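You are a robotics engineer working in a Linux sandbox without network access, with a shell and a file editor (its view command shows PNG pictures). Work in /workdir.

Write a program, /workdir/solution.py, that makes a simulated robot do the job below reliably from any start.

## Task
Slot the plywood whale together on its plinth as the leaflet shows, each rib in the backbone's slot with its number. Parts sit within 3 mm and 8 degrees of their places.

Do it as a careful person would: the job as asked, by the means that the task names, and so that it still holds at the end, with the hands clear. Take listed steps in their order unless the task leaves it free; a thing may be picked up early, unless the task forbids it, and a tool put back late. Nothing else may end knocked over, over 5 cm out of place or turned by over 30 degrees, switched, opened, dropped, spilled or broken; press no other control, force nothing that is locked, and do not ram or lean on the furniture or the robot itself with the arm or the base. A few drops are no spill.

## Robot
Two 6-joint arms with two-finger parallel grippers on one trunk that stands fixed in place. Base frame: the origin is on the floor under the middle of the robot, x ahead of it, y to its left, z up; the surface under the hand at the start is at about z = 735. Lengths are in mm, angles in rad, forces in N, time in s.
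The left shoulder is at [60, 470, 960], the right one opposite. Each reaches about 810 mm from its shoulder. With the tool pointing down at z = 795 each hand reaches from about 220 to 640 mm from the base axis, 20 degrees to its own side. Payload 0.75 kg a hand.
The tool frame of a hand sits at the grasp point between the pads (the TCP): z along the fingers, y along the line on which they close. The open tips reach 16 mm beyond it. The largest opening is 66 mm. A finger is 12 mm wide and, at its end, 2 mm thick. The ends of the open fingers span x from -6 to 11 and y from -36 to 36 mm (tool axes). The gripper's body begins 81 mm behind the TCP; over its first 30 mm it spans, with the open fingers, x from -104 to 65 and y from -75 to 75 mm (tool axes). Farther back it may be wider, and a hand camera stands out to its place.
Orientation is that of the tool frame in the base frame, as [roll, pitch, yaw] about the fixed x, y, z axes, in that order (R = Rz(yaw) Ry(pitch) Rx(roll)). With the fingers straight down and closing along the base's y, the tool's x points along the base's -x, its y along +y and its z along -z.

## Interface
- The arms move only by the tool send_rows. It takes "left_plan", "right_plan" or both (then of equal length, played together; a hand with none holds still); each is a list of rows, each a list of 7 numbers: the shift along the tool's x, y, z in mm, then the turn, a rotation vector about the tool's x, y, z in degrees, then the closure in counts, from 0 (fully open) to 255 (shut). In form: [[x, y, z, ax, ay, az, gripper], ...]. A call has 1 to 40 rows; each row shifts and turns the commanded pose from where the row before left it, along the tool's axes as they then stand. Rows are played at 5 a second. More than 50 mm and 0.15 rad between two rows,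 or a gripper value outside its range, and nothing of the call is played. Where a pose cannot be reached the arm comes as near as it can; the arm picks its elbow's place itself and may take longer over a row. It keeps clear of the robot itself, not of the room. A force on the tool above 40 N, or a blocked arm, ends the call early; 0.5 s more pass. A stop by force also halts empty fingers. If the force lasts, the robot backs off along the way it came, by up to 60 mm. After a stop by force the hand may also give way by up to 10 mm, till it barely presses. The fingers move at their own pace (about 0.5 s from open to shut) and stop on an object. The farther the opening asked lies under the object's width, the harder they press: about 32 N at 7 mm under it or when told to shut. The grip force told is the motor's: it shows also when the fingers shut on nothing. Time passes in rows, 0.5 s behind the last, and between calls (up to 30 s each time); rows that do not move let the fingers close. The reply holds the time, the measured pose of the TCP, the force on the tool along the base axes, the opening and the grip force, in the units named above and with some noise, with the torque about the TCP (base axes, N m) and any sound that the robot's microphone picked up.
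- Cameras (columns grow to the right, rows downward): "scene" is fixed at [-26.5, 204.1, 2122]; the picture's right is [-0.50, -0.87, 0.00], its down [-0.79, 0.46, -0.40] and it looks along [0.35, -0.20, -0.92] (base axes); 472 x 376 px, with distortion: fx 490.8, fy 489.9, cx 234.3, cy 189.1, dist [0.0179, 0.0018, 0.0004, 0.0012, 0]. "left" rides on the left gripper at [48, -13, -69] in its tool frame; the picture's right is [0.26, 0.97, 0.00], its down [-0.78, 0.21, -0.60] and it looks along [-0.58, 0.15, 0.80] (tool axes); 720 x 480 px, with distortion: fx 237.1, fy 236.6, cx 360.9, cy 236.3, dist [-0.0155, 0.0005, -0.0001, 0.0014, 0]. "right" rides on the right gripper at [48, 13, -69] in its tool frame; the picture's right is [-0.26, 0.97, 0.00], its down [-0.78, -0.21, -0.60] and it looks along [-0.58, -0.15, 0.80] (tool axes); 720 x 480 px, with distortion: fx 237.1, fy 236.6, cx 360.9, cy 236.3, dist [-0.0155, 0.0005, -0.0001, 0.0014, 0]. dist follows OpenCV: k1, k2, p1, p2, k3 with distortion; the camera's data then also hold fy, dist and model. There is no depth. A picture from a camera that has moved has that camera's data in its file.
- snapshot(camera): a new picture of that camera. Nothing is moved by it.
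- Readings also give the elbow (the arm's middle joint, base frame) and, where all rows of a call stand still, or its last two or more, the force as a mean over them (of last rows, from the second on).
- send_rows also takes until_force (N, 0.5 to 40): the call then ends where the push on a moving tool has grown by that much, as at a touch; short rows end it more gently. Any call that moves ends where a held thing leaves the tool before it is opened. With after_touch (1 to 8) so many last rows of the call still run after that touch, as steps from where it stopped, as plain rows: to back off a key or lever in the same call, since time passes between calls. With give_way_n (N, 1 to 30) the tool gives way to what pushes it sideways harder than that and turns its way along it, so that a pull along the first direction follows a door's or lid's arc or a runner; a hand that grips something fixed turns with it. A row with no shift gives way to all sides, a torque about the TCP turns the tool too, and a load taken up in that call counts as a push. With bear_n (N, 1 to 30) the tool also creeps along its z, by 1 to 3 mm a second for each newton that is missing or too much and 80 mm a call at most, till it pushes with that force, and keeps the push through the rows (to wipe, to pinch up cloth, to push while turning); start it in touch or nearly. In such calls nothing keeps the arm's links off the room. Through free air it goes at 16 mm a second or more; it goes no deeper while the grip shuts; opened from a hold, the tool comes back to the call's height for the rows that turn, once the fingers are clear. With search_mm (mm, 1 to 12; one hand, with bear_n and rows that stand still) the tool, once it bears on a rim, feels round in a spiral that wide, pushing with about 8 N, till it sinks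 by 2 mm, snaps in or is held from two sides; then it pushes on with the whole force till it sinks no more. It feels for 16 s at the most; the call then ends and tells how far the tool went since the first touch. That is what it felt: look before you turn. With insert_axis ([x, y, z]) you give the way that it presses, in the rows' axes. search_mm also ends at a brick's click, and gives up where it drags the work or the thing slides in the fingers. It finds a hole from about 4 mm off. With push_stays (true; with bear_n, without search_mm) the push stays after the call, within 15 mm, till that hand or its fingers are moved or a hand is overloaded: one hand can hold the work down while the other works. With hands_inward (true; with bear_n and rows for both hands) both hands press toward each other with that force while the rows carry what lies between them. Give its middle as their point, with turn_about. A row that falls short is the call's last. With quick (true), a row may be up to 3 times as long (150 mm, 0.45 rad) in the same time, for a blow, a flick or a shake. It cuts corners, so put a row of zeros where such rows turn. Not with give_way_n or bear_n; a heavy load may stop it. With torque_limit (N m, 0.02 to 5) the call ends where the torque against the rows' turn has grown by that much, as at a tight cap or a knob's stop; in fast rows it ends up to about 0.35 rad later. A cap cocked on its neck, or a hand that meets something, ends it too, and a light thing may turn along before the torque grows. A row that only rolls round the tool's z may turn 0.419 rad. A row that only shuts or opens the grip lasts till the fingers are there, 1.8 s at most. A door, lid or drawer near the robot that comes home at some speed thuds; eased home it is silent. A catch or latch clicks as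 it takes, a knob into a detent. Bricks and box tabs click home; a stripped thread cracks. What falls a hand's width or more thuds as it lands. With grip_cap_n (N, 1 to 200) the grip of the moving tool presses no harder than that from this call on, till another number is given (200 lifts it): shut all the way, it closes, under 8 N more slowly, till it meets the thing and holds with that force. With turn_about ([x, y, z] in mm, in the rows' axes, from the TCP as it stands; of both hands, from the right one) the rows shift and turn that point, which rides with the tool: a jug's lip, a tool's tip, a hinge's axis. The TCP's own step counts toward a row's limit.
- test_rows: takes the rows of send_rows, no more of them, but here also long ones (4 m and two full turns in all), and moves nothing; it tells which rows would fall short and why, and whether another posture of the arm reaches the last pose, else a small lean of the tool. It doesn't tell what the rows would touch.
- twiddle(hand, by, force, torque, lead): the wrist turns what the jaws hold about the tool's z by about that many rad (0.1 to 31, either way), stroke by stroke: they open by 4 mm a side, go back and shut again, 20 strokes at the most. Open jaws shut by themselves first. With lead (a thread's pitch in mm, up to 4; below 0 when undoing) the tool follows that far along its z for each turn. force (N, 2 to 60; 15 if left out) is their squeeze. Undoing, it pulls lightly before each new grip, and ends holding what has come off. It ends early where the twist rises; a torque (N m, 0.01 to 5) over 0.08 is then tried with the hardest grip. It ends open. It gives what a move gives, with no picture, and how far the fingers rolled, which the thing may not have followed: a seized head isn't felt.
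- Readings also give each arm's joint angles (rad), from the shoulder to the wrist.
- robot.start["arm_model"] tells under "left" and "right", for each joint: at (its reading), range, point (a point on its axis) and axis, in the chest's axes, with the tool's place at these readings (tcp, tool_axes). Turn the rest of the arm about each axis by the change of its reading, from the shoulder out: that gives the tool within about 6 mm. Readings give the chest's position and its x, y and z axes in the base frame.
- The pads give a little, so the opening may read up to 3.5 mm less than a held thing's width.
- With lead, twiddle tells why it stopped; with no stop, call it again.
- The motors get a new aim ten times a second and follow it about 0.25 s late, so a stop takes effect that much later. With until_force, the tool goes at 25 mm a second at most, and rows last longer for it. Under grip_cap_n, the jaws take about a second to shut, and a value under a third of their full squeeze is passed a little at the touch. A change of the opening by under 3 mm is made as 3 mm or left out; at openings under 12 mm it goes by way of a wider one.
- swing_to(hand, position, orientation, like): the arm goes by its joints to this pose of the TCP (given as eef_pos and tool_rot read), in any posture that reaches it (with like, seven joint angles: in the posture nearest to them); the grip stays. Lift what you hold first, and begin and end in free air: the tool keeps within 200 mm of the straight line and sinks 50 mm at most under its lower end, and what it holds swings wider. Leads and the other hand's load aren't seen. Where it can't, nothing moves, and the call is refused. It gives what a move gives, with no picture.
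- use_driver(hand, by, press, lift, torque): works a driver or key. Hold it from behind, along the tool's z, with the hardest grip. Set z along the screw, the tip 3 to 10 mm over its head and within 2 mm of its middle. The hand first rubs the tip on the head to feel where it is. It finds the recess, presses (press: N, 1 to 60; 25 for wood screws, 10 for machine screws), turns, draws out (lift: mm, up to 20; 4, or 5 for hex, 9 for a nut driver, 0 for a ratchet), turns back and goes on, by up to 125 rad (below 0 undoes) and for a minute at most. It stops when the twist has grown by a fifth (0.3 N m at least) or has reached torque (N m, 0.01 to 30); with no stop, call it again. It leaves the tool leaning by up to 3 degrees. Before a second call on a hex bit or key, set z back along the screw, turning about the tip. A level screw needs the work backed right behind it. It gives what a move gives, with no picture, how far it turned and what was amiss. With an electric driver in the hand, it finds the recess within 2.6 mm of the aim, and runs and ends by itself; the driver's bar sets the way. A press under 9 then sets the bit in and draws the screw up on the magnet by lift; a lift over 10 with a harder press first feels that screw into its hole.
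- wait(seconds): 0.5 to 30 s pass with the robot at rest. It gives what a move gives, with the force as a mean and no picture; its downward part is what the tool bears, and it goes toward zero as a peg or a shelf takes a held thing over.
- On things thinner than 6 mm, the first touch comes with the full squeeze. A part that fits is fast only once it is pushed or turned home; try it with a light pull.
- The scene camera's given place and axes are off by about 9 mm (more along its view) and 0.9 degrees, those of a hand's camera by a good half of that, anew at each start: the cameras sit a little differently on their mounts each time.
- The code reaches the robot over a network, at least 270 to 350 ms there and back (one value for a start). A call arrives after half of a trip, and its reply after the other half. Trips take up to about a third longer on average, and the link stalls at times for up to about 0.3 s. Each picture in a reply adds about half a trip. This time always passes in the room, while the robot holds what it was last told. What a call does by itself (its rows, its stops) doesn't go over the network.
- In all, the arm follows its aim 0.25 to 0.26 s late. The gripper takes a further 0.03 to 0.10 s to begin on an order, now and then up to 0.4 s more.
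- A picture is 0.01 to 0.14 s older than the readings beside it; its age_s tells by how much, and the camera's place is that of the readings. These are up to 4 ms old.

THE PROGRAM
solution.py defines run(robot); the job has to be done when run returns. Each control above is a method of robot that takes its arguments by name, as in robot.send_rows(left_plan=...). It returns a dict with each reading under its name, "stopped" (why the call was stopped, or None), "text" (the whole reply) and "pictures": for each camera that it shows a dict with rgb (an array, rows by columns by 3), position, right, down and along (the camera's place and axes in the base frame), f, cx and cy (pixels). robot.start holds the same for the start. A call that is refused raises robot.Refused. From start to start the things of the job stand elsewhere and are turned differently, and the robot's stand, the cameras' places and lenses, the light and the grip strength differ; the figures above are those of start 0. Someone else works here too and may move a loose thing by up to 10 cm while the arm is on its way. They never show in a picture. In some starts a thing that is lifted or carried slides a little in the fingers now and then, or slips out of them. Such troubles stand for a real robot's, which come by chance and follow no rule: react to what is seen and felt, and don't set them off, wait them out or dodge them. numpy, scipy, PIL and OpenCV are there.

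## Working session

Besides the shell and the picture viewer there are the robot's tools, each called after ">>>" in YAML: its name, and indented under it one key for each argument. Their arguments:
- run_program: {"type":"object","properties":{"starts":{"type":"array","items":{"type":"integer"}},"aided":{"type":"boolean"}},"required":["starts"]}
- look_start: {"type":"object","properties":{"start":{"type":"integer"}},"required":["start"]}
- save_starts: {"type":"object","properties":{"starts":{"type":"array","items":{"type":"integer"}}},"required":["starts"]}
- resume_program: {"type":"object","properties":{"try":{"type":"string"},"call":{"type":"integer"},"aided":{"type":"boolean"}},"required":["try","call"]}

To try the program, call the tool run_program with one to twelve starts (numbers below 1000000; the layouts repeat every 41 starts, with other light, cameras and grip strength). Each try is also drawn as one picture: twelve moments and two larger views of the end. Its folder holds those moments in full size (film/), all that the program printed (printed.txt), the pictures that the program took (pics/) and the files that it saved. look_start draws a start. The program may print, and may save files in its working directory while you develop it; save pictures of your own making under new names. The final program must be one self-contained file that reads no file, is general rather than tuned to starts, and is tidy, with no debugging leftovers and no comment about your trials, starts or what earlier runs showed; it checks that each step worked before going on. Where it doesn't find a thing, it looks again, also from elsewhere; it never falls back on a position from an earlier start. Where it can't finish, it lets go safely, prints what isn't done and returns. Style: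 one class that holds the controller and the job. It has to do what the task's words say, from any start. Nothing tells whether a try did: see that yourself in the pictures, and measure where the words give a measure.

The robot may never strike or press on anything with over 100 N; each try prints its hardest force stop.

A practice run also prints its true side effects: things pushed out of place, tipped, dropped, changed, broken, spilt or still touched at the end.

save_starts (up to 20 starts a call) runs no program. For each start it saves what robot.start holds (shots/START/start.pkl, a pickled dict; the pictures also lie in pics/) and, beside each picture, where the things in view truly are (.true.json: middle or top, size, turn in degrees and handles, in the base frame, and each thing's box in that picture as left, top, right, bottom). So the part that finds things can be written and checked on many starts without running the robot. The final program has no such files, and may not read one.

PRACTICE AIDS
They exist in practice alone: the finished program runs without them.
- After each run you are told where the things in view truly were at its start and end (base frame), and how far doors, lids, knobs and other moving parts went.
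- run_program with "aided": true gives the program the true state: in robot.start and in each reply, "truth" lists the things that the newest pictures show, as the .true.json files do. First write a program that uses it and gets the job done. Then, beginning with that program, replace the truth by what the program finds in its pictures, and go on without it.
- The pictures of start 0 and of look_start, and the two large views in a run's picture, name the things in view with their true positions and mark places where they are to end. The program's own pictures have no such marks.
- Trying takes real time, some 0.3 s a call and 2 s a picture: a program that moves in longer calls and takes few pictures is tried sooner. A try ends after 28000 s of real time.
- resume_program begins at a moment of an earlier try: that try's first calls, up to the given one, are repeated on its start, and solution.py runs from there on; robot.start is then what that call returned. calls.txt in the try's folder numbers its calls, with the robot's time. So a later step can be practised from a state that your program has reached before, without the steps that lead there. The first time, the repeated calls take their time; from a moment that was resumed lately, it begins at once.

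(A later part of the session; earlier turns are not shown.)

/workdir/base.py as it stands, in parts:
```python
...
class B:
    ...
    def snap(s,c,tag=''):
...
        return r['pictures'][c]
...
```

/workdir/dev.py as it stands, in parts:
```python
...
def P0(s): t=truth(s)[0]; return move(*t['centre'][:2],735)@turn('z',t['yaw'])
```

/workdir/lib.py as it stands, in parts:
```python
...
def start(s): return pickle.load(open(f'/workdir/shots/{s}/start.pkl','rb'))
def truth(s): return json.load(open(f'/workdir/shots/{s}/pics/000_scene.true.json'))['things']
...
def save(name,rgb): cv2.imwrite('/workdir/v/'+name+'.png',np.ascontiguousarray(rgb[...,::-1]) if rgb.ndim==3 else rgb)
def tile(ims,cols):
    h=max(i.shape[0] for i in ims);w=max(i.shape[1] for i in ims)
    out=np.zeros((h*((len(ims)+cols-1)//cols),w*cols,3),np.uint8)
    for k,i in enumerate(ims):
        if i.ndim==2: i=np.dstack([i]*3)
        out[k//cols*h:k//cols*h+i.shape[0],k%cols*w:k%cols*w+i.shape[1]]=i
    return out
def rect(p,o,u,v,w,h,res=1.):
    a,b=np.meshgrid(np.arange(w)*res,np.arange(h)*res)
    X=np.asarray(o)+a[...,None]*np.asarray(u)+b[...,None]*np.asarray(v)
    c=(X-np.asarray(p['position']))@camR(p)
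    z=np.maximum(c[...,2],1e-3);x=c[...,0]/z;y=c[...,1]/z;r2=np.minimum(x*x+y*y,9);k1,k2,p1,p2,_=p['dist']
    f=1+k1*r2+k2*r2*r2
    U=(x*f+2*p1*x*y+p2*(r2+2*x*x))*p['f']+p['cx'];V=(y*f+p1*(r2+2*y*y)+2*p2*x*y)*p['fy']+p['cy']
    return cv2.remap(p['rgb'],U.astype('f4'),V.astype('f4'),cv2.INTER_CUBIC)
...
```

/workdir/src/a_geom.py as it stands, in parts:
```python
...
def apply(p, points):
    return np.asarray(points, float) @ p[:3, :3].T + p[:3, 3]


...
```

```bash
cd /workdir; cat dev.py lib.py shp.py kin.py base.py
```

```text
import sys
from lib import *
for f in ('a_geom','b_model','c_vision'): exec(open(f'/workdir/src/{f}.py').read())
np.set_printoptions(precision=2,suppress=True,linewidth=170)
def V(r,h=None):
    p=r['pictures'][h] if h else list(r['pictures'].values())[0]
    v=make_view(p); v.palette=PALETTE; return v
def tcp(r,h): return pose(r[h+'_eef_pos'],Rot.from_euler('xyz',r[h+'_tool_rot']).as_matrix())
def undist(v):
    a,b=np.meshgrid(np.arange(v.size[0]),np.arange(v.size[1])); return colours_at(v,np.dstack([a,b]).astype(float))
def draw(v,res,zoom=2,crop=None,flip=True,gamma=.8):
    im=(255*(np.clip(undist(v),0,255)/255)**gamma).astype(np.uint8); im=cv2.resize(im,None,fx=zoom,fy=zoom,interpolation=cv2.INTER_CUBIC)
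    s=res.samples if hasattr(res,'samples') else res
    P=s.pixel+(s.normal*s.shift[:,None] if hasattr(s,'shift') else 0)
    for p,k in zip(P,getattr(s,'support',np.ones(len(P)))):
        cv2.circle(im,tuple(np.round(((p+.5)*zoom-.5)*16).astype(int)),10 if zoom<3 else 16,(0,255,0) if k>.12 else (255,0,0),-1,cv2.LINE_AA,4)
    if crop: im=im[int(crop[2]*zoom):int(crop[3]*zoom),int(crop[0]*zoom):int(crop[1]*zoom)]
    return np.ascontiguousarray(im[::-1,::-1]) if flip else im
def calib_mount(L,h):
    M=inv(tcp(L[0],h))@V(L[0],h).pose; tool=inv(M); root=np.diag(spread((4,4,6),.5))
    for k,r in enumerate(L):
        v=V(r,h); B=hand_bodies(tool,r[h+'_opening'],BLACK)
        F=pose(rotation=None) if k==0 else F
        res=fit(v,B,[(list(B),np.eye(4),root)],['finger1','finger-1'],(30,10,6,3,3) if k==0 else(6,3,3))
        tool=twist(res.twists[0])@tool; root=np.linalg.cholesky(res.covariance)
    return inv(tool),res,v
def shape_ba(build,params,sig,frames,iters=(4,3,3,2),verbose=True,extra=None):
    """build(params)->{name:(mesh,pose in model frame)}; frames: Records(view,place(model->cam),extra bodies,wanted,sigma)"""
    keys=list(params); x0=np.array([params[k] for k in keys],float); x=x0.copy(); sg=np.array([sig.get(k,sig['*']) for k in keys])
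    for reach in iters:
        B0=build(dict(zip(keys,x))); names=list(B0); dP=[]
        for i in range(len(x)):
            y=x.copy(); y[i]+=.01; B1=build(dict(zip(keys,y)))
            dP.append({n:(apply(B1[n][1],B1[n][0].points)-apply(B0[n][1],B0[n][0].points))/.01 for n in names})
        dP={n:np.array([d[n] for d in dP]) for n in names}
        L=[]
        for f in frames:
            nm=[n for n in names if not hasattr(f,'only') or n in f.only]
            bodies=[(B0[n][0],f.place@B0[n][1]) for n in nm]+list(f.extra.values())
            s=edge_samples(f.view,bodies,range(len(nm)),3); off,sc=edge_candidates(f.view,s,reach)
            Jc=sensitivity(f.view,s,np.eye(4)); pull=Jc[:,:3]@f.place[:3,:3]; Js=np.zeros((len(sc),len(x)))
            for b,n in enumerate(nm):
                m=s.body==b; e=B0[n][0].edges[s.edge[m]]; P=apply(bodies[b][1],B0[n][0].points)
                sh=(np.linalg.norm(s.spot[m]-P[e[:,0]],axis=1)/np.linalg.norm(P[e[:,1]]-P[e[:,0]],axis=1))[None,:,None]
                Js[m]=np.einsum('knj,nj->nk',dP[n][:,e[:,0]]*(1-sh)+dP[n][:,e[:,1]]*sh,pull[m])
            L.append(Record(Jc=Jc,Js=Js,off=off,sc=sc,d=np.zeros(6),s=s))
        dx=np.zeros(len(x))
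        for w in np.array((2,1.5,1.2,1,.8,.6,.6))*(1 if reach<5 else 1.6):
            H=np.diag(1/sg**2); g=-(x+dx-x0)/sg**2; keep=[]
            for l,f in zip(L,frames):
                miss=l.off-(l.Jc@l.d+l.Js@dx)[:,None]; W=l.sc*np.exp(-.5*(miss/w)**2); W/=W.sum(1,keepdims=True)+.12; W*=.25/w**2
                ws=W.sum(1); r=(W*miss).sum(1); pr=1/getattr(f,'sigma',spread(5,2))**2
                A=(l.Jc.T*ws)@l.Jc+np.diag(pr); Bm=(l.Jc.T*ws)@l.Js; gc=l.Jc.T@r-l.d*pr; Ai=np.linalg.inv(A)
                H+=(l.Js.T*ws)@l.Js-Bm.T@Ai@Bm; g+=l.Js.T@r-Bm.T@Ai@gc; keep.append((Ai,Bm,gc))
            d=np.linalg.solve(H,g); dx+=d
            for l,(Ai,Bm,gc) in zip(L,keep): l.d+=Ai@(gc-Bm@d)
        x+=dx; rs=[]
        for l,f in zip(L,frames):
            f.place=twist(l.d)@f.place; l.s.shift=l.Jc@l.d+l.Js@dx; l.s.support=support(l.off,l.sc,l.s.shift,1.); f.samples=l.s
            rs.append(np.where(l.sc>.1,abs(l.off-l.s.shift[:,None]),9).min(1))
        rs=np.concatenate(rs)
    if verbose:
        print('n',len(rs),'inl',(rs<1).mean().round(3),'med',np.median(rs[rs<1]).round(3))
        sd=np.sqrt(np.diag(np.linalg.inv(H))); print(' '.join(f'{k}={v:.2f}'+(f'(±{s:.1f})' if s>.15 else '') for k,v,s in zip(keys,x,sd)))
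    return dict(zip(keys,x))
def rectv(v,place,x0,x1,y0,y1,res=.25,gamma=.8):
    """place: plane frame -> camera; returns image with x to the right, y up"""
    a,b=np.meshgrid(np.arange(x0,x1,res),np.arange(y1,y0,-res)); P=apply(place,np.dstack([a,b,0*a]))
    return (255*(np.clip(colours_at(v,project(v,P)),0,255)/255)**gamma).astype(np.uint8)
def grid(im,x0,y1,res,step=10):
    im=im.copy()
    for x in np.arange(np.ceil(x0/step)*step,x0+im.shape[1]*res,step):
        c=int(round((x-x0)/res)); im[::4,min(c,im.shape[1]-1)]=(0,255,255)
        if x%(2*step)==0: cv2.putText(im,'%d'%x,(c+2,12),0,.4,(255,255,0),1)
    for y in np.arange(np.floor(y1/step)*step,y1-im.shape[0]*res,-step):
        c=int(round((y1-y)/res)); im[min(c,im.shape[0]-1),::4]=(0,255,255); cv2.putText(im,'%d'%y,(2,c-2),0,.4,(255,255,0),1)
    return im
UP=turn('x',90)
def P0(s): t=truth(s)[0]; return move(*t['centre'][:2],735)@turn('z',t['yaw'])
import numpy as np, cv2, pickle, json
from scipy.spatial.transform import Rotation as Rot
def camR(p): return np.array([p['right'],p['down'],p['along']],float).T
def K(p): return np.array([[p['f'],0,p['cx']],[0,p.get('fy',p['f']),p['cy']],[0,0,1.]])
def proj(p,X):
    X=np.asarray(X,float).reshape(-1,3)
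    c=(X-np.asarray(p['position']))@camR(p)
    return cv2.projectPoints(c,np.zeros(3),np.zeros(3),K(p),np.asarray(p['dist'],float))[0].reshape(-1,2)
def rays(p,uv):
    n=cv2.undistortPoints(np.asarray(uv,float).reshape(-1,1,2),K(p),np.asarray(p['dist'],float)).reshape(-1,2)
    return np.c_[n,np.ones(len(n))]@camR(p).T
def onz(p,uv,z):
    r=rays(p,uv); o=np.asarray(p['position'])
    return o+r*((z-o[2])/r[:,2:3])
def start(s): return pickle.load(open(f'/workdir/shots/{s}/start.pkl','rb'))
def truth(s): return json.load(open(f'/workdir/shots/{s}/pics/000_scene.true.json'))['things']
import glob,os
def snap(run,n):
    f=glob.glob(f'/workdir/runs/{run:03d}_*/snap_{n:03d}_*.pkl')[0]
    return pickle.load(open(f,'rb'))
def pic(run,n):
    r=snap(run,n); return list(r['pictures'].values())[0]
def save(name,rgb): cv2.imwrite('/workdir/v/'+name+'.png',np.ascontiguousarray(rgb[...,::-1]) if rgb.ndim==3 else rgb)
def tile(ims,cols):
    h=max(i.shape[0] for i in ims);w=max(i.shape[1] for i in ims)
    out=np.zeros((h*((len(ims)+cols-1)//cols),w*cols,3),np.uint8)
    for k,i in enumerate(ims):
        if i.ndim==2: i=np.dstack([i]*3)
        out[k//cols*h:k//cols*h+i.shape[0],k%cols*w:k%cols*w+i.shape[1]]=i
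    return out
def rect(p,o,u,v,w,h,res=1.):
    a,b=np.meshgrid(np.arange(w)*res,np.arange(h)*res)
    X=np.asarray(o)+a[...,None]*np.asarray(u)+b[...,None]*np.asarray(v)
    c=(X-np.asarray(p['position']))@camR(p)
    z=np.maximum(c[...,2],1e-3);x=c[...,0]/z;y=c[...,1]/z;r2=np.minimum(x*x+y*y,9);k1,k2,p1,p2,_=p['dist']
    f=1+k1*r2+k2*r2*r2
    U=(x*f+2*p1*x*y+p2*(r2+2*x*x))*p['f']+p['cx'];V=(y*f+p1*(r2+2*y*y)+2*p2*x*y)*p['fy']+p['cy']
    return cv2.remap(p['rgb'],U.astype('f4'),V.astype('f4'),cv2.INTER_CUBIC)
def snap(run,n):
    d=f'{run:03d}_*' if isinstance(run,int) else run
    return pickle.load(open(glob.glob(f'/workdir/runs/{d}/snap_{n:03d}_*.pkl')[0],'rb'))
def snaps(run):
    for f in sorted(glob.glob(f'/workdir/runs/{run}/snap_*.pkl')):
        yield int(f.split('_')[-2]),f.split('_')[-1][:-4],pickle.load(open(f,'rb'))
from dev import *
def plate(outline,face,rim=BURNT,marks=()): return slab(outline,-3,3,face,rim,marks,UP)
def disc(x,z,r,n=12): return [(x+r*np.cos(a),z+r*np.sin(a)) for a in np.arange(n)*2*np.pi/n]
def bone(p):
    w,c,d=p['sw']/2,p['sc'],p['sd']
    top=lambda x:np.interp(x,[p['tx'],p['t0x']],[p['H'],p['t0z']]); bot=lambda x:np.interp(x,[p['bx'],p['t9x']],[0,p['t9z']])
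    def slot(x,zb,ta,tb,w=w,c=c,d=d): return [(x-w-c,ta),(x-w,ta-d),(x-w,zb),(x+w,zb),(x+w,tb-d),(x+w+c,tb)]
    P=lambda k:(p[k+'x'],p[k+'z'])
    o=[P(f'h{i}') for i in range(9)]+slot(p['px'],p['pz'],p['pa'],p['pb'],p['pw']/2,p['pc'],p['pd'])+[P('h9'),P('h10'),P('h11')]
    for k in range(12):
        x=-148+24*k; o+=slot(x,p.get(f'z{k}',p['zb']),top(x-5),top(x+5))
    o+=[P(f't{i}') for i in range(3)]
    tw,tc=p['Tw']/2,p['Tc']; x,z0,z1=p['Tx'],p['t2z'],p['Tz']
    o+=[(x-tw,z0),(x-tw,z1-tc),(x-tw+tc,z1),(x+tw-tc,z1),(x+tw,z1-tc),(x+tw,z0),(p['t6x'],z0),P('t7'),P('t8'),P('t9'),(p['bx'],0)]
    for x in(32,-88): o+=[(x+p['nw']/2+p['nc'],0),(x+p['nw']/2,p['nd']),(x+p['nw']/2,p['nz']),(x-p['nw']/2,p['nz']),(x-p['nw']/2,p['nd']),(x-p['nw']/2-p['nc'],0)]
    return o,[(disc(p['ex'],p['ez'],p['er']),INK)]
pb=dict(sw=6.6,sc=1.5,sd=3,H=34,tx=40,bx=40,zb=17,z8=17.3,z9=18.3,z10=19.5,z11=20.7,px=-192,pz=46.5,pa=60,pb=60.5,pw=6.6,pc=1.5,pd=3,Tw=14,Tc=1.5,Tx=183.5,Tz=61,nw=6.6,nc=1.5,nd=3,nz=8,ex=-188,ez=25,er=4,t6x=194)
for k,v in dict(h0=(-156,0),h1=(-160,-8),h2=(-173,-16),h3=(-192,-19),h4=(-214,-16),h5=(-232,-6),h6=(-241,12),h7=(-239,36),h8=(-219,58),h9=(-176,60),h10=(-166,50),h11=(-161,35),t0=(147,32),t1=(161,38),t2=(171,48),t7=(191,37),t8=(173,23),t9=(148,14)).items(): pb[k+'x'],pb[k+'z']=v
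pr=dict(r0=-152,r1=27,rw=33,rt=4,rc=8,ka=-124,kb=3,kt=8,kw=30,ke=14,kh=38,ks=8,bz=22.5,by=0)
def rest(p):
    br=lambda x:(slab(mirrored([(p['kw'],p['rt']),(p['kw'],p['ke']),(p['ks'],p['kh'])]),-p['kt']/2,p['kt']/2,PLY,BURNT,(),turn('z',90)@UP),move(x))
    return {'base':(slab(box(p['r0'],p['r1'],-p['rw'],p['rw'],p['rc']),0,p['rt'],PINE,BURNT),np.eye(4)),'ka':br(p['ka']),'kb':br(p['kb'])}
def build_bone(p):
    o,m=bone(p); return {'bone':(plate(o,PLY,marks=m),move(0,p['by'],p['bz'])),**rest(p)}
import numpy as np
from scipy.spatial.transform import Rotation as Rot
def rotm(v):
    v=np.asarray(v,float); a=np.linalg.norm(v)
    if a<1e-12: return np.eye(3)
    k=v/a; Kx=np.array([[0,-k[2],k[1]],[k[2],0,-k[0]],[-k[1],k[0],0]])
    return np.eye(3)+np.sin(a)*Kx+(1-np.cos(a))*Kx@Kx
def rvec(R): return Rot.from_matrix(R).as_rotvec()
class Kin:
    J=[0,1,3,4,5,6]
    def __init__(s,start,h):
        m=start['arm_model'][h]; c=np.array(start['chest position'],float)
        s.q0=np.array(m['at'])[s.J]; s.pt=np.array(m['point'])[s.J]+c
        ax=np.array(m['axis'])[s.J]; s.ax=ax/np.linalg.norm(ax,axis=1)[:,None]
        s.rng=np.array(m['range'])[s.J]; s.p=np.array(m['tcp'])+c
        s.R=Rot.from_matrix(np.array(m['tool_axes']).T).as_matrix()
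    def fk(s,q,jac=False):
        R=np.eye(3);t=np.zeros(3);A=[];P=[]
        for a,p,d in zip(s.ax,s.pt,q-s.q0):
            A.append(R@a);P.append(R@p+t)
            r=rotm(a*d); t=t+R@(p-r@p); R=R@r
        x=R@s.p+t
        if not jac: return x,R@s.R
        A=np.array(A);P=np.array(P)
        return x,R@s.R,np.vstack([np.cross(A,x-P).T,A.T]),P
    def ik(s,p,R,q):
        q=np.array(q,float)
        for i in range(60):
            x,Q,J,_=s.fk(q,True); e=np.r_[p-x,200*rvec(R@Q.T)]
            if np.linalg.norm(e)<1e-3: break
            J[3:]*=200
            d=np.linalg.solve(J.T@J+4*np.eye(6),J.T@e); d*=min(1,.4/max(abs(d).max(),1e-9))
            q=np.clip(q+d,s.rng[:,0],s.rng[:,1])
        return q,np.linalg.norm(e)
import numpy as np
from scipy.spatial.transform import Rotation as Rot
def rotm(v):
    v=np.asarray(v,float); a=np.linalg.norm(v)
    if a<1e-12: return np.eye(3)
    k=v/a; Kx=np.array([[0,-k[2],k[1]],[k[2],0,-k[0]],[-k[1],k[0],0]])
    return np.eye(3)+np.sin(a)*Kx+(1-np.cos(a))*Kx@Kx
def rvec(R): return Rot.from_matrix(R).as_rotvec()
class Kin:
    J=[0,1,3,4,5,6]
    def __init__(s,start,h):
        m=start['arm_model'][h]; c=np.array(start['chest position'],float)
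        s.q0=np.array(m['at'])[s.J]; s.pt=np.array(m['point'])[s.J]+c
        ax=np.array(m['axis'])[s.J]; s.ax=ax/np.linalg.norm(ax,axis=1)[:,None]
        s.rng=np.array(m['range'])[s.J]; s.p=np.array(m['tcp'])+c
        s.R=Rot.from_matrix(np.array(m['tool_axes']).T).as_matrix()
    def fk(s,q,jac=False):
        R=np.eye(3);t=np.zeros(3);A=[];P=[]
        for a,p,d in zip(s.ax,s.pt,q-s.q0):
            A.append(R@a);P.append(R@p+t)
            r=rotm(a*d); t=t+R@(p-r@p); R=R@r
        x=R@s.p+t
        if not jac: return x,R@s.R
        A=np.array(A);P=np.array(P)
        return x,R@s.R,np.vstack([np.cross(A,x-P).T,A.T]),P
    def ik(s,p,R,q):
        q=np.array(q,float)
        for i in range(60):
            x,Q,J,_=s.fk(q,True); e=np.r_[p-x,200*rvec(R@Q.T)]
            if np.linalg.norm(e)<1e-3: break
            J[3:]*=200
            d=np.linalg.solve(J.T@J+4*np.eye(6),J.T@e); d*=min(1,.4/max(abs(d).max(),1e-9))
            q=np.clip(q+d,s.rng[:,0],s.rng[:,1])
        return q,np.linalg.norm(e)
import cv2, pickle, time
np.set_printoptions(precision=2,suppress=True,linewidth=170)
DOWN=np.diag([-1.,1,-1])
def orient(yaw=0,pitch=0,roll=0):
    return Rot.from_euler('z',yaw,degrees=True).as_matrix()@Rot.from_euler('y',-pitch,degrees=True).as_matrix()@Rot.from_euler('x',roll,degrees=True).as_matrix()@DOWN
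class B:
    def __init__(s,robot):
        s.r=robot; s.last=robot.start; s.n=0
        s.cmd={h:s.pose(h) for h in('left','right')}; s.g={'left':0,'right':0}
        s.k={h:Kin(robot.start,h) for h in s.cmd}; s.log=[]
    def pose(s,h):
        return np.array(s.last[h+'_eef_pos']),Rot.from_euler('xyz',s.last[h+'_tool_rot']).as_matrix()
    def q(s,h): return np.array(s.last[h+'_joint angles'])[Kin.J]
    def rows(s,h,p,R,g=None,step=40,n=None,frm=None):
        p0,R0=frm or s.cmd[h]; p=np.array(p,float)
        rv=Rot.from_matrix(R0.T@R).as_rotvec()
        n=n or max(1,int(np.ceil(max(np.linalg.norm(p-p0)/step,np.linalg.norm(rv)/0.13))))
        out=[];Rc=R0
        if g is not None: s.g[h]=g
        for i in range(n):
            out.append([*map(float,Rc.T@(p-p0)/n),*map(float,np.degrees(rv/n)),s.g[h]])
            Rc=Rc@Rot.from_rotvec(rv/n).as_matrix()
        return out
    def move(s,h,p,R=None,g=None,step=40,n=None,hold=0,**kw):
        R=s.cmd[h][1] if R is None else R; p=np.array(p,float)
        qc,e=s.k[h].ik(p,R,s.q(h))
        if e>.5 or qc[2]<0.25:
            print('SKIP',h,p,e,qc); return None
        rows=s.rows(h,p,R,g,step,n)+[[0,0,0,0,0,0,s.g[h]]]*hold
        s.last=s.r.send_rows(**{h+'_plan':rows},**kw)
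        s.cmd[h]=(p,R)
        q,Q=s.pose(h)
        s.log.append((h,p,R,qc,s.q(h),q,Q,s.last[h+'_wrist_force']))
        s.say(h[0],'t',s.last['t'],'to',np.round(p,1),'err',np.round(q-p,1),np.round(np.degrees(Rot.from_matrix(Q@R.T).as_rotvec()),1),'dq',np.round((s.q(h)-qc)*1000).astype(int),'F',s.last[h+'_wrist_force'],'op',s.last[h+'_opening'],s.last['stopped'] or '')
        return s.last
    def snap(s,c,tag=''):
        r=s.r.snapshot(camera=c); d={k:v for k,v in s.last.items() if k!='pictures'}; d.update(r); d['tag']=tag; d['cmd']=dict(s.cmd)
        pickle.dump(d,open(f'snap_{s.n:03d}_{c}.pkl','wb')); s.say('snap',s.n,c,tag); s.n+=1
        return r['pictures'][c]
    def view(s,h,p,R,tag=''):
        if s.move(h,p,R,hold=1): s.snap(h,tag)
    def done(s): pickle.dump(s.log,open('log.pkl','wb'))
    def say(s,*a): print(*a,file=open('log.txt','a'))
```

View /workdir/start0/pics/000_scene.png

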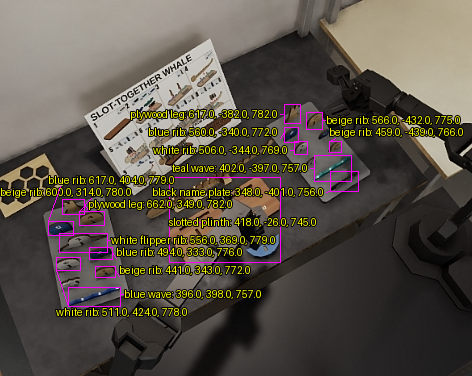

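```bash
cd /workdir; cat ba2.py; cat cal3.py | head -80; cat solution.py | tail -40; cat runs/005_start0/log.txt | cut -c1-120 | head -90; ls v
```

```text
from shp import *
cams=pickle.load(open('cams.pkl','rb'));F=pickle.load(open('F.pkl','rb'))@inv(UP)@move(186,3,0)
p={**pb,**pr}; B=build_bone(p); fr=[]
for key in [('005_start0',n) for n in(2,3,4,5,6,7,23,24,25,26,27,28,0,21)]+[('006_start0',n) for n in(9,10,11,14,15,16,17,39,40,41,44,45,46,47)]:
    if key not in cams: continue
    c=cams[key]; pl=inv(c.pose)@F; bodies={n:(m,pl@q) for n,(m,q) in B.items()}; bodies['pl']=(PLINTH,inv(c.pose)@P0(0))
    res=fit(c.view,{**bodies,**c.extra},[(list(B),move(0,0,90),spread(4,1.2))],['bone'],(24,10,6,4))
    f=Record(view=c.view,place=res.places['base'],extra={**c.extra,'pl':bodies['pl']},key=key); print(key[1],res.hits['bone'],res.seen['bone'],end='; ')
    if res.hits['bone']>.6*res.seen['bone']>50: fr.append(f)
sig={'*':3,'by':.01,'bz':.01}
p=shape_ba(build_bone,p,sig,fr,(7,6,5,4,3,3))
pickle.dump((p,fr),open('bone.pkl','wb'))
save('a',np.vstack([draw(f.view,f.samples,2,c) for f in fr for n,c in((5,(10,710,40,310)),(26,(10,710,60,290)),(28,(10,710,20,320))) if f.key==('005_start0',n)]))
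from dev import *
from kin import Kin
D=pickle.load(open('cal2.pkl','rb'))
def adj(T):
    A=np.zeros((6,6));R=T[:3,:3].T;A[:3,:3]=R;A[3:,3:]=R;return A
for key in D:
    k=Kin(start(key[0]),key[1]); Y=[];X={n:[] for n in('tool','base','joint','grav','gtool')}
    for r in D[key]:
        x,R,J,P=k.fk(r.q,True); Y.append(untwist(inv(r.T)@r.Tt)); A=adj(r.T)
        X['tool'].append(np.eye(6)); d=x-[420,0,800]
        X['base'].append(A@np.block([[np.eye(3),np.cross(np.eye(3),d).T],[np.zeros((3,3)),np.eye(3)]]))
        X['joint'].append(A@J)
        com=[((P[1]+P[2])/2,1,2),((P[2]+P[4])/2,1,3),((P[4]*.6+x*.4),1,6)]
        tau=np.array([sum(m*np.cross(c-P[j],[0,0,-1])@J[3:,j] for c,m,n in com if j<n) for j in range(6)])/500
        X['grav'].append(A@J*tau)
        g=R.T@[0,0,-1.]; X['gtool'].append(np.array([[g[0],0,0,0],[0,g[1],0,0],[0,0,0,0],[0,0,g[1],0],[0,0,0,g[0]],[0,0,0,0]]))
    Y=np.array(Y); W=1/spread(.3,.1); print(key,len(Y),'mean',Y.mean(0)*[1,1,1,57,57,57])
    for use in(['tool'],['tool','base'],['tool','base','joint'],['tool','base','joint','grav'],['tool','base','gtool']):
        A=np.concatenate([np.array(X[n]) for n in use],2); pr=np.concatenate([{'tool':spread(5,4),'base':spread(3,1),'joint':np.ones(6)*.02,'grav':np.ones(6)*.02,'gtool':[3,3,.03,.03]}[n] for n in use])
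        A2=(A*W[:,None]).reshape(-1,A.shape[2]); c=np.linalg.solve(A2.T@A2+np.diag(1/pr**2),A2.T@(Y*W).ravel())
        print('   ',use,(Y-A@c).std(0)*[1,1,1,57,57,57], np.round(c[12:]*1000) if len(use)==4 else '')
            print('SKIP',h,p,e,qc); return None
        rows=s.rows(h,p,R,g,step,n)+[[0,0,0,0,0,0,s.g[h]]]*hold
        s.last=s.r.send_rows(**{h+'_plan':rows},**kw)
        s.cmd[h]=(p,R)
        q,Q=s.pose(h)
        s.log.append((h,p,R,qc,s.q(h),q,Q,s.last[h+'_wrist_force']))
        s.say(h[0],'t',s.last['t'],'to',np.round(p,1),'err',np.round(q-p,1),np.round(np.degrees(Rot.from_matrix(Q@R.T).as_rotvec()),1),'dq',np.round((s.q(h)-qc)*1000).astype(int),'F',s.last[h+'_wrist_force'],'op',s.last[h+'_opening'],s.last['stopped'] or '')
        return s.last
    def snap(s,c,tag=''):
        r=s.r.snapshot(camera=c); d={k:v for k,v in s.last.items() if k!='pictures'}; d.update(r); d['tag']=tag; d['cmd']=dict(s.cmd)
        pickle.dump(d,open(f'snap_{s.n:03d}_{c}.pkl','wb')); s.say('snap',s.n,c,tag); s.n+=1
        return r['pictures'][c]
    def view(s,h,p,R,tag=''):
        if s.move(h,p,R,hold=1): s.snap(h,tag)
    def done(s): pickle.dump(s.log,open('log.pkl','wb'))
    def say(s,*a): print(*a,file=open('log.txt','a'))
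def run(robot):
    b=B(robot)
    t=[x for x in robot.start['truth'] if x['name']=='slotted plinth'][0]; c=np.array(t['centre']); 
    for h,sg in(('left',1),('right',-1)):
        b.move(h,[520,sg*330,1120],orient(0,50))
        for g in(0,180):
            b.move(h,b.cmd[h][0],g=g,n=3); b.snap(h,'fingers')
        b.move(h,[420,sg*250,950],orient(0,0),g=225)
        R=orient(0,10); p=c+[35,sg*40,95]
        b.move(h,p+[0,0,50],R); b.view(h,p,R,'home')
        k=b.k[h]; q0=k.ik(p,R,b.q(h))[0]
        for j,st in((0,3),(1,6),(2,5),(3,8),(4,8),(5,10)):
            for a in (1,2,3,1,0,-1,-2,-3,-4,-6,-7,-5,-4,-3,-2,-1,0):
                q=q0.copy(); q[j]+=a*st/1000; x,Q=k.fk(q); b.move(h,x,Q,n=1)
                if a in(3,-1,-3,-7,-4,0): b.snap(h,f'j{j}')
        for dx,dy in((0,0),(0,0),(1,0),(1,1),(-1,-1)):
            b.move(h,p+[dx,dy,30],R)
            b.move(h,p+[dx,dy,0],R,step=10); b.snap(h,'down')
            for z in(4,8,16):
                b.move(h,p+[dx,dy,-z],R,step=2); b.snap(h,'down')
        b.move(h,p+[0,0,50],R)
        r=robot.test_rows(**{h+'_plan':[[0,0,-10,0,0,0,0]]}); b.say(r)
        b.move(h,[420,sg*330,950],orient(0,0))
    b.done()
a.png
b.png
c.pngcat: runs/005_start0/log.txt: No such file or directory
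```

```bash
cd /workdir; cat > t1.py <<'E'
from lib import *
np.set_printoptions(precision=0,suppress=True,linewidth=170)
s0=start(0)
print({k:np.round(v,3).tolist() for k,v in s0['arm_model']['left'].items()})
print(truth(0)[1])
for s in range(20):
    T=truth(s); out=[]
    for t in T:
        if 'leg' in t['name']:
            c=np.array(t['centre'][:2]); sh=np.array([60,470*np.sign(c[1])]); a=np.radians(t['yaw']); n=np.array([-np.sin(a),np.cos(a)])
            out.append(f"{c} yaw {t['yaw']:.0f} d {np.linalg.norm(c-sh):.0f} plane {abs((c-sh)@n):.0f}")
    print(s,np.array(T[0]['centre'][:2]),round(T[0]['yaw']),out)
E
python t1.py
```

```text
Traceback (most recent call last):
  File "/workdir/t1.py", line 4, in <module>
    print({k:np.round(v,3).tolist() for k,v in s0['arm_model']['left'].items()})
             ~~~~~~~~^^^^^
numpy._core._exceptions._UFuncOutputCastingError: Cannot cast ufunc 'multiply' output from dtype('float64') to dtype('bool') with casting rule 'same_kind'
```

```bash
cd /workdir; sed -i "s/print({k:np.round.*/print(s0['arm_model']['left'])/" t1.py; python t1.py
```

```text
{'at': [1.11369, 0.6058, 0.0, 1.04807, 0.00105, 1.50535, 1.10619], 'range': [[-3.05433, 3.05433], [-1.81514, 1.22173], [0.0, 0.0], [0.03491, 3.10669], [-3.05433, 3.05433], [-1.8326, 2.19911], [-3.05433, 3.05433]], 'point': [[60.0, 470.0, -48.0], [60.0, 470.0, 0.0], [60.0, 470.0, 0.0], [157.0, 272.8, 212.7], [244.9, 93.9, 196.1], [288.9, 4.5, 187.8], [288.0, 6.1, 83.0]], 'axis': [[0.0, 0.0, -1.0], [0.8974, 0.4413, 0.0], [0.0, 0.0, 0.0], [0.8974, 0.4413, 0.0], [-0.4398, 0.8943, 0.0831], [0.8973, 0.4414, -0.001], [0.0088, -0.0155, 0.9998]], 'slides': [False, False, False, False, False, False, False], 'tcp': [287.3, 7.6, -12.0], 'tool_axes': [[-0.9999, 0.0066, 0.0081], [0.0067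, 0.9999, 0.0154], [-0.008, 0.0155, -0.9998]]}
{'name': 'plywood leg', 'centre': [662.0, 349.0, 782.0], 'size': [56.0, 6.0, 86.0], 'yaw': -100.0, 'tilt': 0, 'foot_top_z': [739.0, 825.0], 'box': [62, 199, 84, 214]}
0 [418. -26.] -85 ['[662. 349.] yaw -100 d 614 plane 614', '[ 617. -382.] yaw -86 d 564 plane 562']
1 [493.  50.] -95 ['[604. 437.] yaw -82 d 545 plane 534', '[ 617. -306.] yaw -82 d 581 plane 574']
2 [452. -46.] -92 ['[558. 333.] yaw -105 d 517 plane 516', '[ 584. -384.] yaw -77 d 531 plane 530']
3 [485.  -2.] -99 ['[662. 321.] yaw -90 d 620 plane 602', '[ 697. -462.] yaw -117 d 637 plane 564']
4 [532.  50.] -87 ['[702. 447.] yaw -86 d 642 plane 639', '[ 671. -290.] yaw -93 d 637 plane 601']
5 [494.  61.] -84 ['[665. 424.] yaw -80 d 607 plane 588', '[ 709. -332.] yaw -84 d 664 plane 660']
6 [441.   7.] -94 ['[599. 321.] yaw -103 d 559 plane 559', '[ 569. -364.] yaw -90 d 520 plane 509']
7 [520. 147.] -88 ['[742. 491.] yaw -86 d 682 plane 682', '[ 713. -288.] yaw -97 d 678 plane 626']
8 [378.  19.] -84 ['[543. 434.] yaw -89 d 484 plane 482', '[ 553. -313.] yaw -84 d 517 plane 507']
9 [495.  65.] -85 ['[667. 509.] yaw -73 d 608 plane 592', '[ 610. -321.] yaw -96 d 570 plane 531']
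10 [475. -34.] -83 ['[643. 441.] yaw -78 d 584 plane 564', '[ 674. -347.] yaw -93 d 626 plane 607']
11 [482.  63.] -92 ['[651. 418.] yaw -94 d 593 plane 593', '[ 684. -343.] yaw -86 d 637 plane 631']
12 [517.  62.] -94 ['[760. 480.] yaw -91 d 700 plane 700', '[ 712. -285.] yaw -84 d 678 plane 668']
13 [ 433. -107.] -94 ['[674. 271.] yaw -90 d 645 plane 614', '[ 571. -402.] yaw -89 d 516 plane 512']
14 [411.  38.] -93 ['[619. 426.] yaw -88 d 561 plane 557', '[ 560. -412.] yaw -117 d 503 plane 419']
15 [432.  69.] -100 ['[556. 520.] yaw -75 d 499 plane 492', '[ 674. -295.] yaw -98 d 638 plane 584']
16 [465.  66.] -91 ['[706. 456.] yaw -77 d 646 plane 626', '[ 598. -335.] yaw -91 d 555 plane 536']
17 [532. 113.] -94 ['[681. 458.] yaw -86 d 621 plane 619', '[ 728. -259.] yaw -79 d 701 plane 696']
18 [440.  20.] -84 ['[601. 350.] yaw -89 d 554 plane 539', '[ 612. -422.] yaw -106 d 554 plane 517']
19 [442. -16.] -88 ['[679. 352.] yaw -77 d 630 plane 577', '[ 640. -455.] yaw -104 d 580 plane 559']
```

```bash
cd /workdir; cat > t2.py <<'E'
from dev import *
ims=[]
for s in range(20):
    p=start(s)['pictures']['scene']; P=P0(s)
    o=apply(P,[-330,260,30]); im=rect(p,o,P[:3,0],-P[:3,1],330,250,2.)
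    im=(255*(im/255)**.7).astype(np.uint8)
    for x in range(-300,330,100): im[::5,(x+330)//2]=(0,255,255)
    for y in range(-200,260,100): im[(260-y)//2,::5]=(0,255,255)
    cv2.putText(im,str(s),(4,16),0,.6,(255,255,0),2); ims.append(im)
save('a',tile(ims,5))
E
python t2.py
```

```text
(no output)
```

View /workdir/v/a.png

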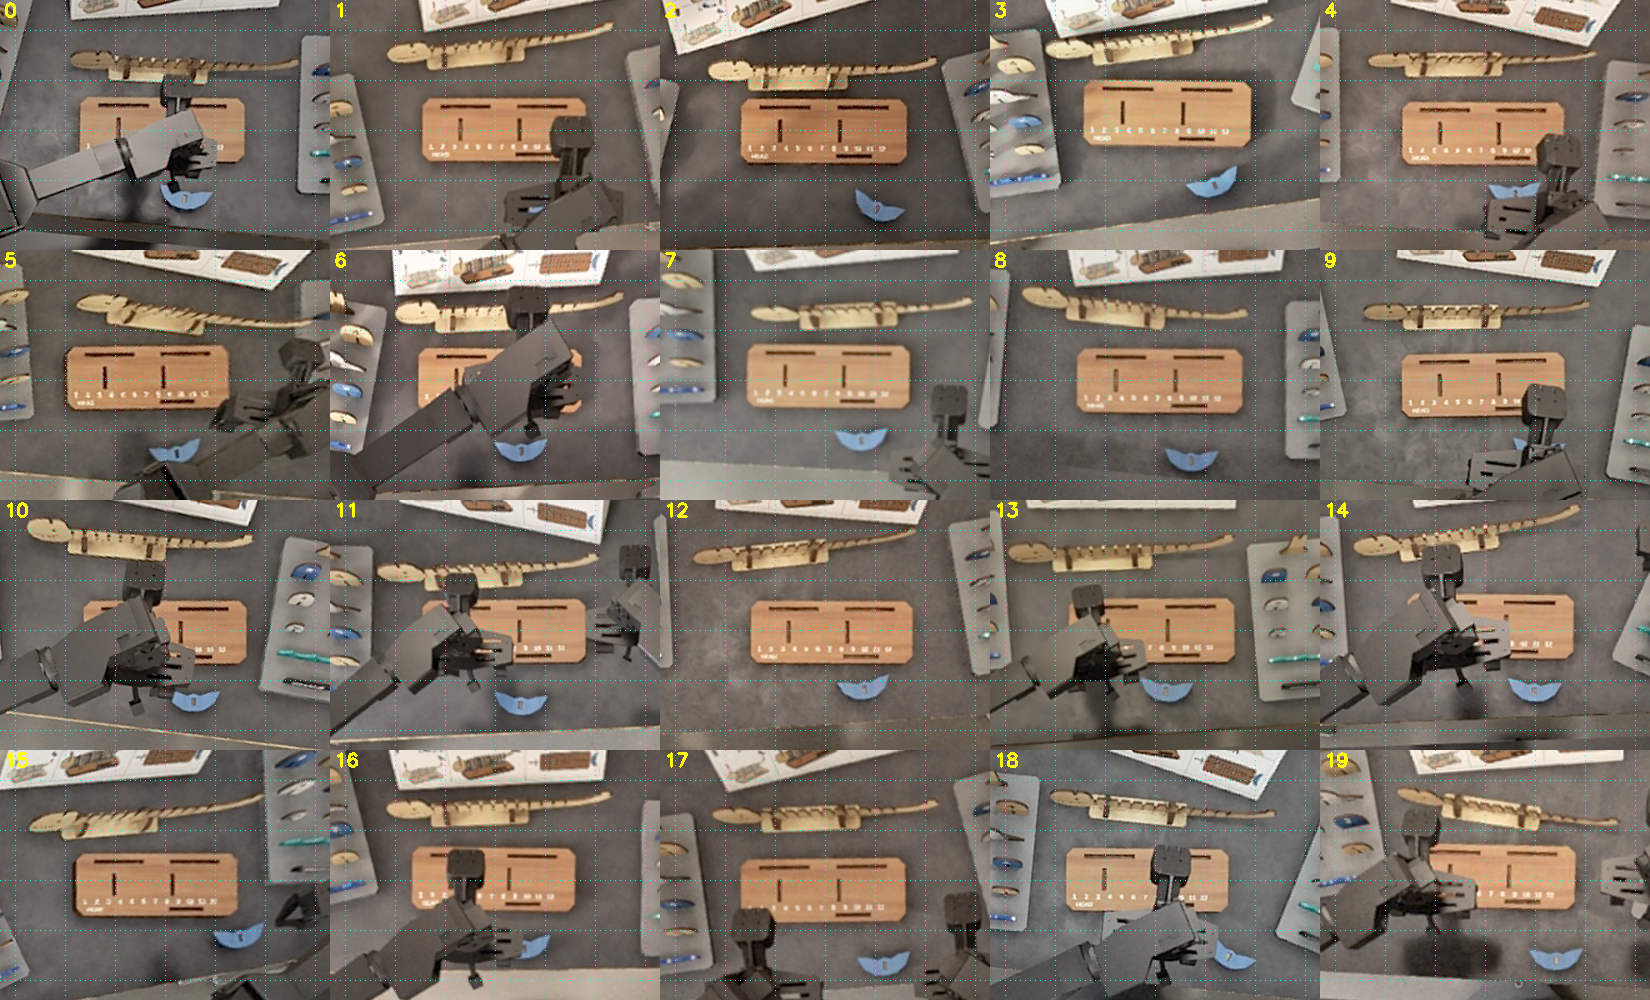

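```bash
cd /workdir; cat > t3.py <<'E'
from dev import *
ims=[]
for n in (11,13,15,17,18,20):
    r=snap('005_start0',n); p=list(r['pictures'].values())[0]; print(n,r['tag'],np.round(p['position']),np.round(p['along'],2))
    ims.append((255*(p['rgb'][::-1,::-1]/255)**.8).astype(np.uint8))
save('a',tile(ims,2))
E
python t3.py; tail -n 3 runs/007_start0/log.txt | cut -c1-900
```

```text
r t 392.6 to [453. -66. 890.] err [  0.8  -4.4 -18.4] [-2.   1.   0.1] dq [ -2  37  -7 -11   9  -3] F [0.2, -0.1, -4.8] op 8.0 
{'stopped': None, 'text': 'every row is in reach', 'every row is in reach': '', 'truth': [{'name': 'slotted plinth', 'centre': [418.0, -26.0, 745.0], 'size': [330.0, 126.0, 20.0], 'yaw': -85.0, 'tilt': 0, 'foot_top_z': [735.0, 755.0]}, {'name': 'plywood leg', 'centre': [662.0, 349.0, 782.0], 'size': [56.0, 6.0, 86.0], 'yaw': -100.0, 'tilt': 0, 'foot_top_z': [739.0, 825.0]}, {'name': 'plywood leg', 'centre': [617.0, -382.0, 782.0], 'size': [56.0, 6.0, 86.0], 'yaw': -86.0, 'tilt': 0, 'foot_top_z': [739.0, 825.0]}, {'name': 'blue wave', 'centre': [396.0, 398.0, 757.0], 'size': [140.0, 6.0, 36.0], 'yaw': -100.0, 'tilt': 0, 'foot_top_z': [739.0, 775.0]}, {'name': 'teal wave', 'centre': [402.0, -397.0, 757.0], 'size': [140.0, 6.0, 36.0], 'yaw': -86.0, 'tilt': 0, 'foot_top_z': [739.0, 775.0]}, {'name': 'black name plate', 'centre': [348.0, -401.0, 756.0], 'size': [96.0, 6.0, 34.0], 'yaw': -86.0
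r t 395.1 to [ 420. -330.  950.] err [ 5.5  0.6 -3.7] [-0.2  0.1 -0.2] dq [ -3  22 -16  -3  -4   2] F [7.8, 4.2, -1.3] op 8.0 Traceback (most recent call last):
  File "/workdir/t3.py", line 4, in <module>
    r=snap('005_start0',n); p=list(r['pictures'].values())[0]; print(n,r['tag'],np.round(p['position']),np.round(p['along'],2))
                                                                       ~^^^^^^^
KeyError: 'tag'
```

View /workdir/v/a.png

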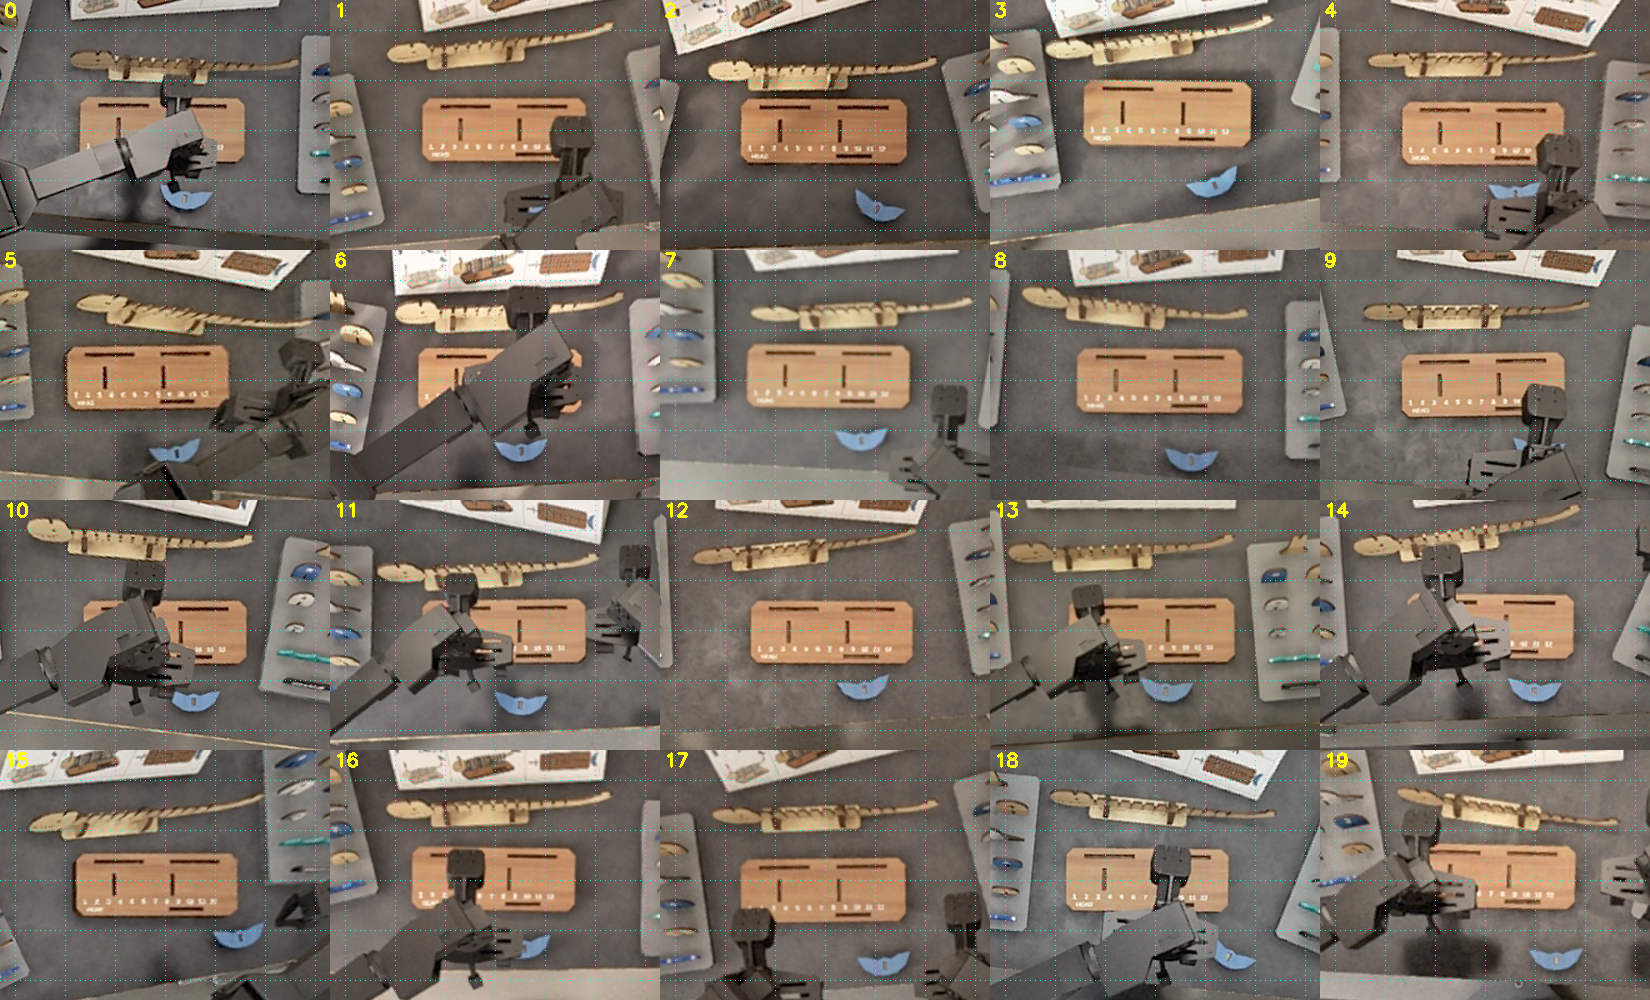

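```bash
cd /workdir; sed -i "s/r\['tag'\],//" t3.py; python t3.py
```

```text
11 [275. 430. 902.] [ 0.87 -0.   -0.49]
13 [411. 406. 901.] [ 0.87 -0.   -0.49]
15 [552. 383. 901.] [ 0.87 -0.   -0.49]
17 [510. 367. 959.] [ 0.58  0.04 -0.82]
18 [496. 436. 950.] [ 0.26 -0.68 -0.69]
20 [519. 320. 940.] [-0.03  0.71 -0.7 ]
```

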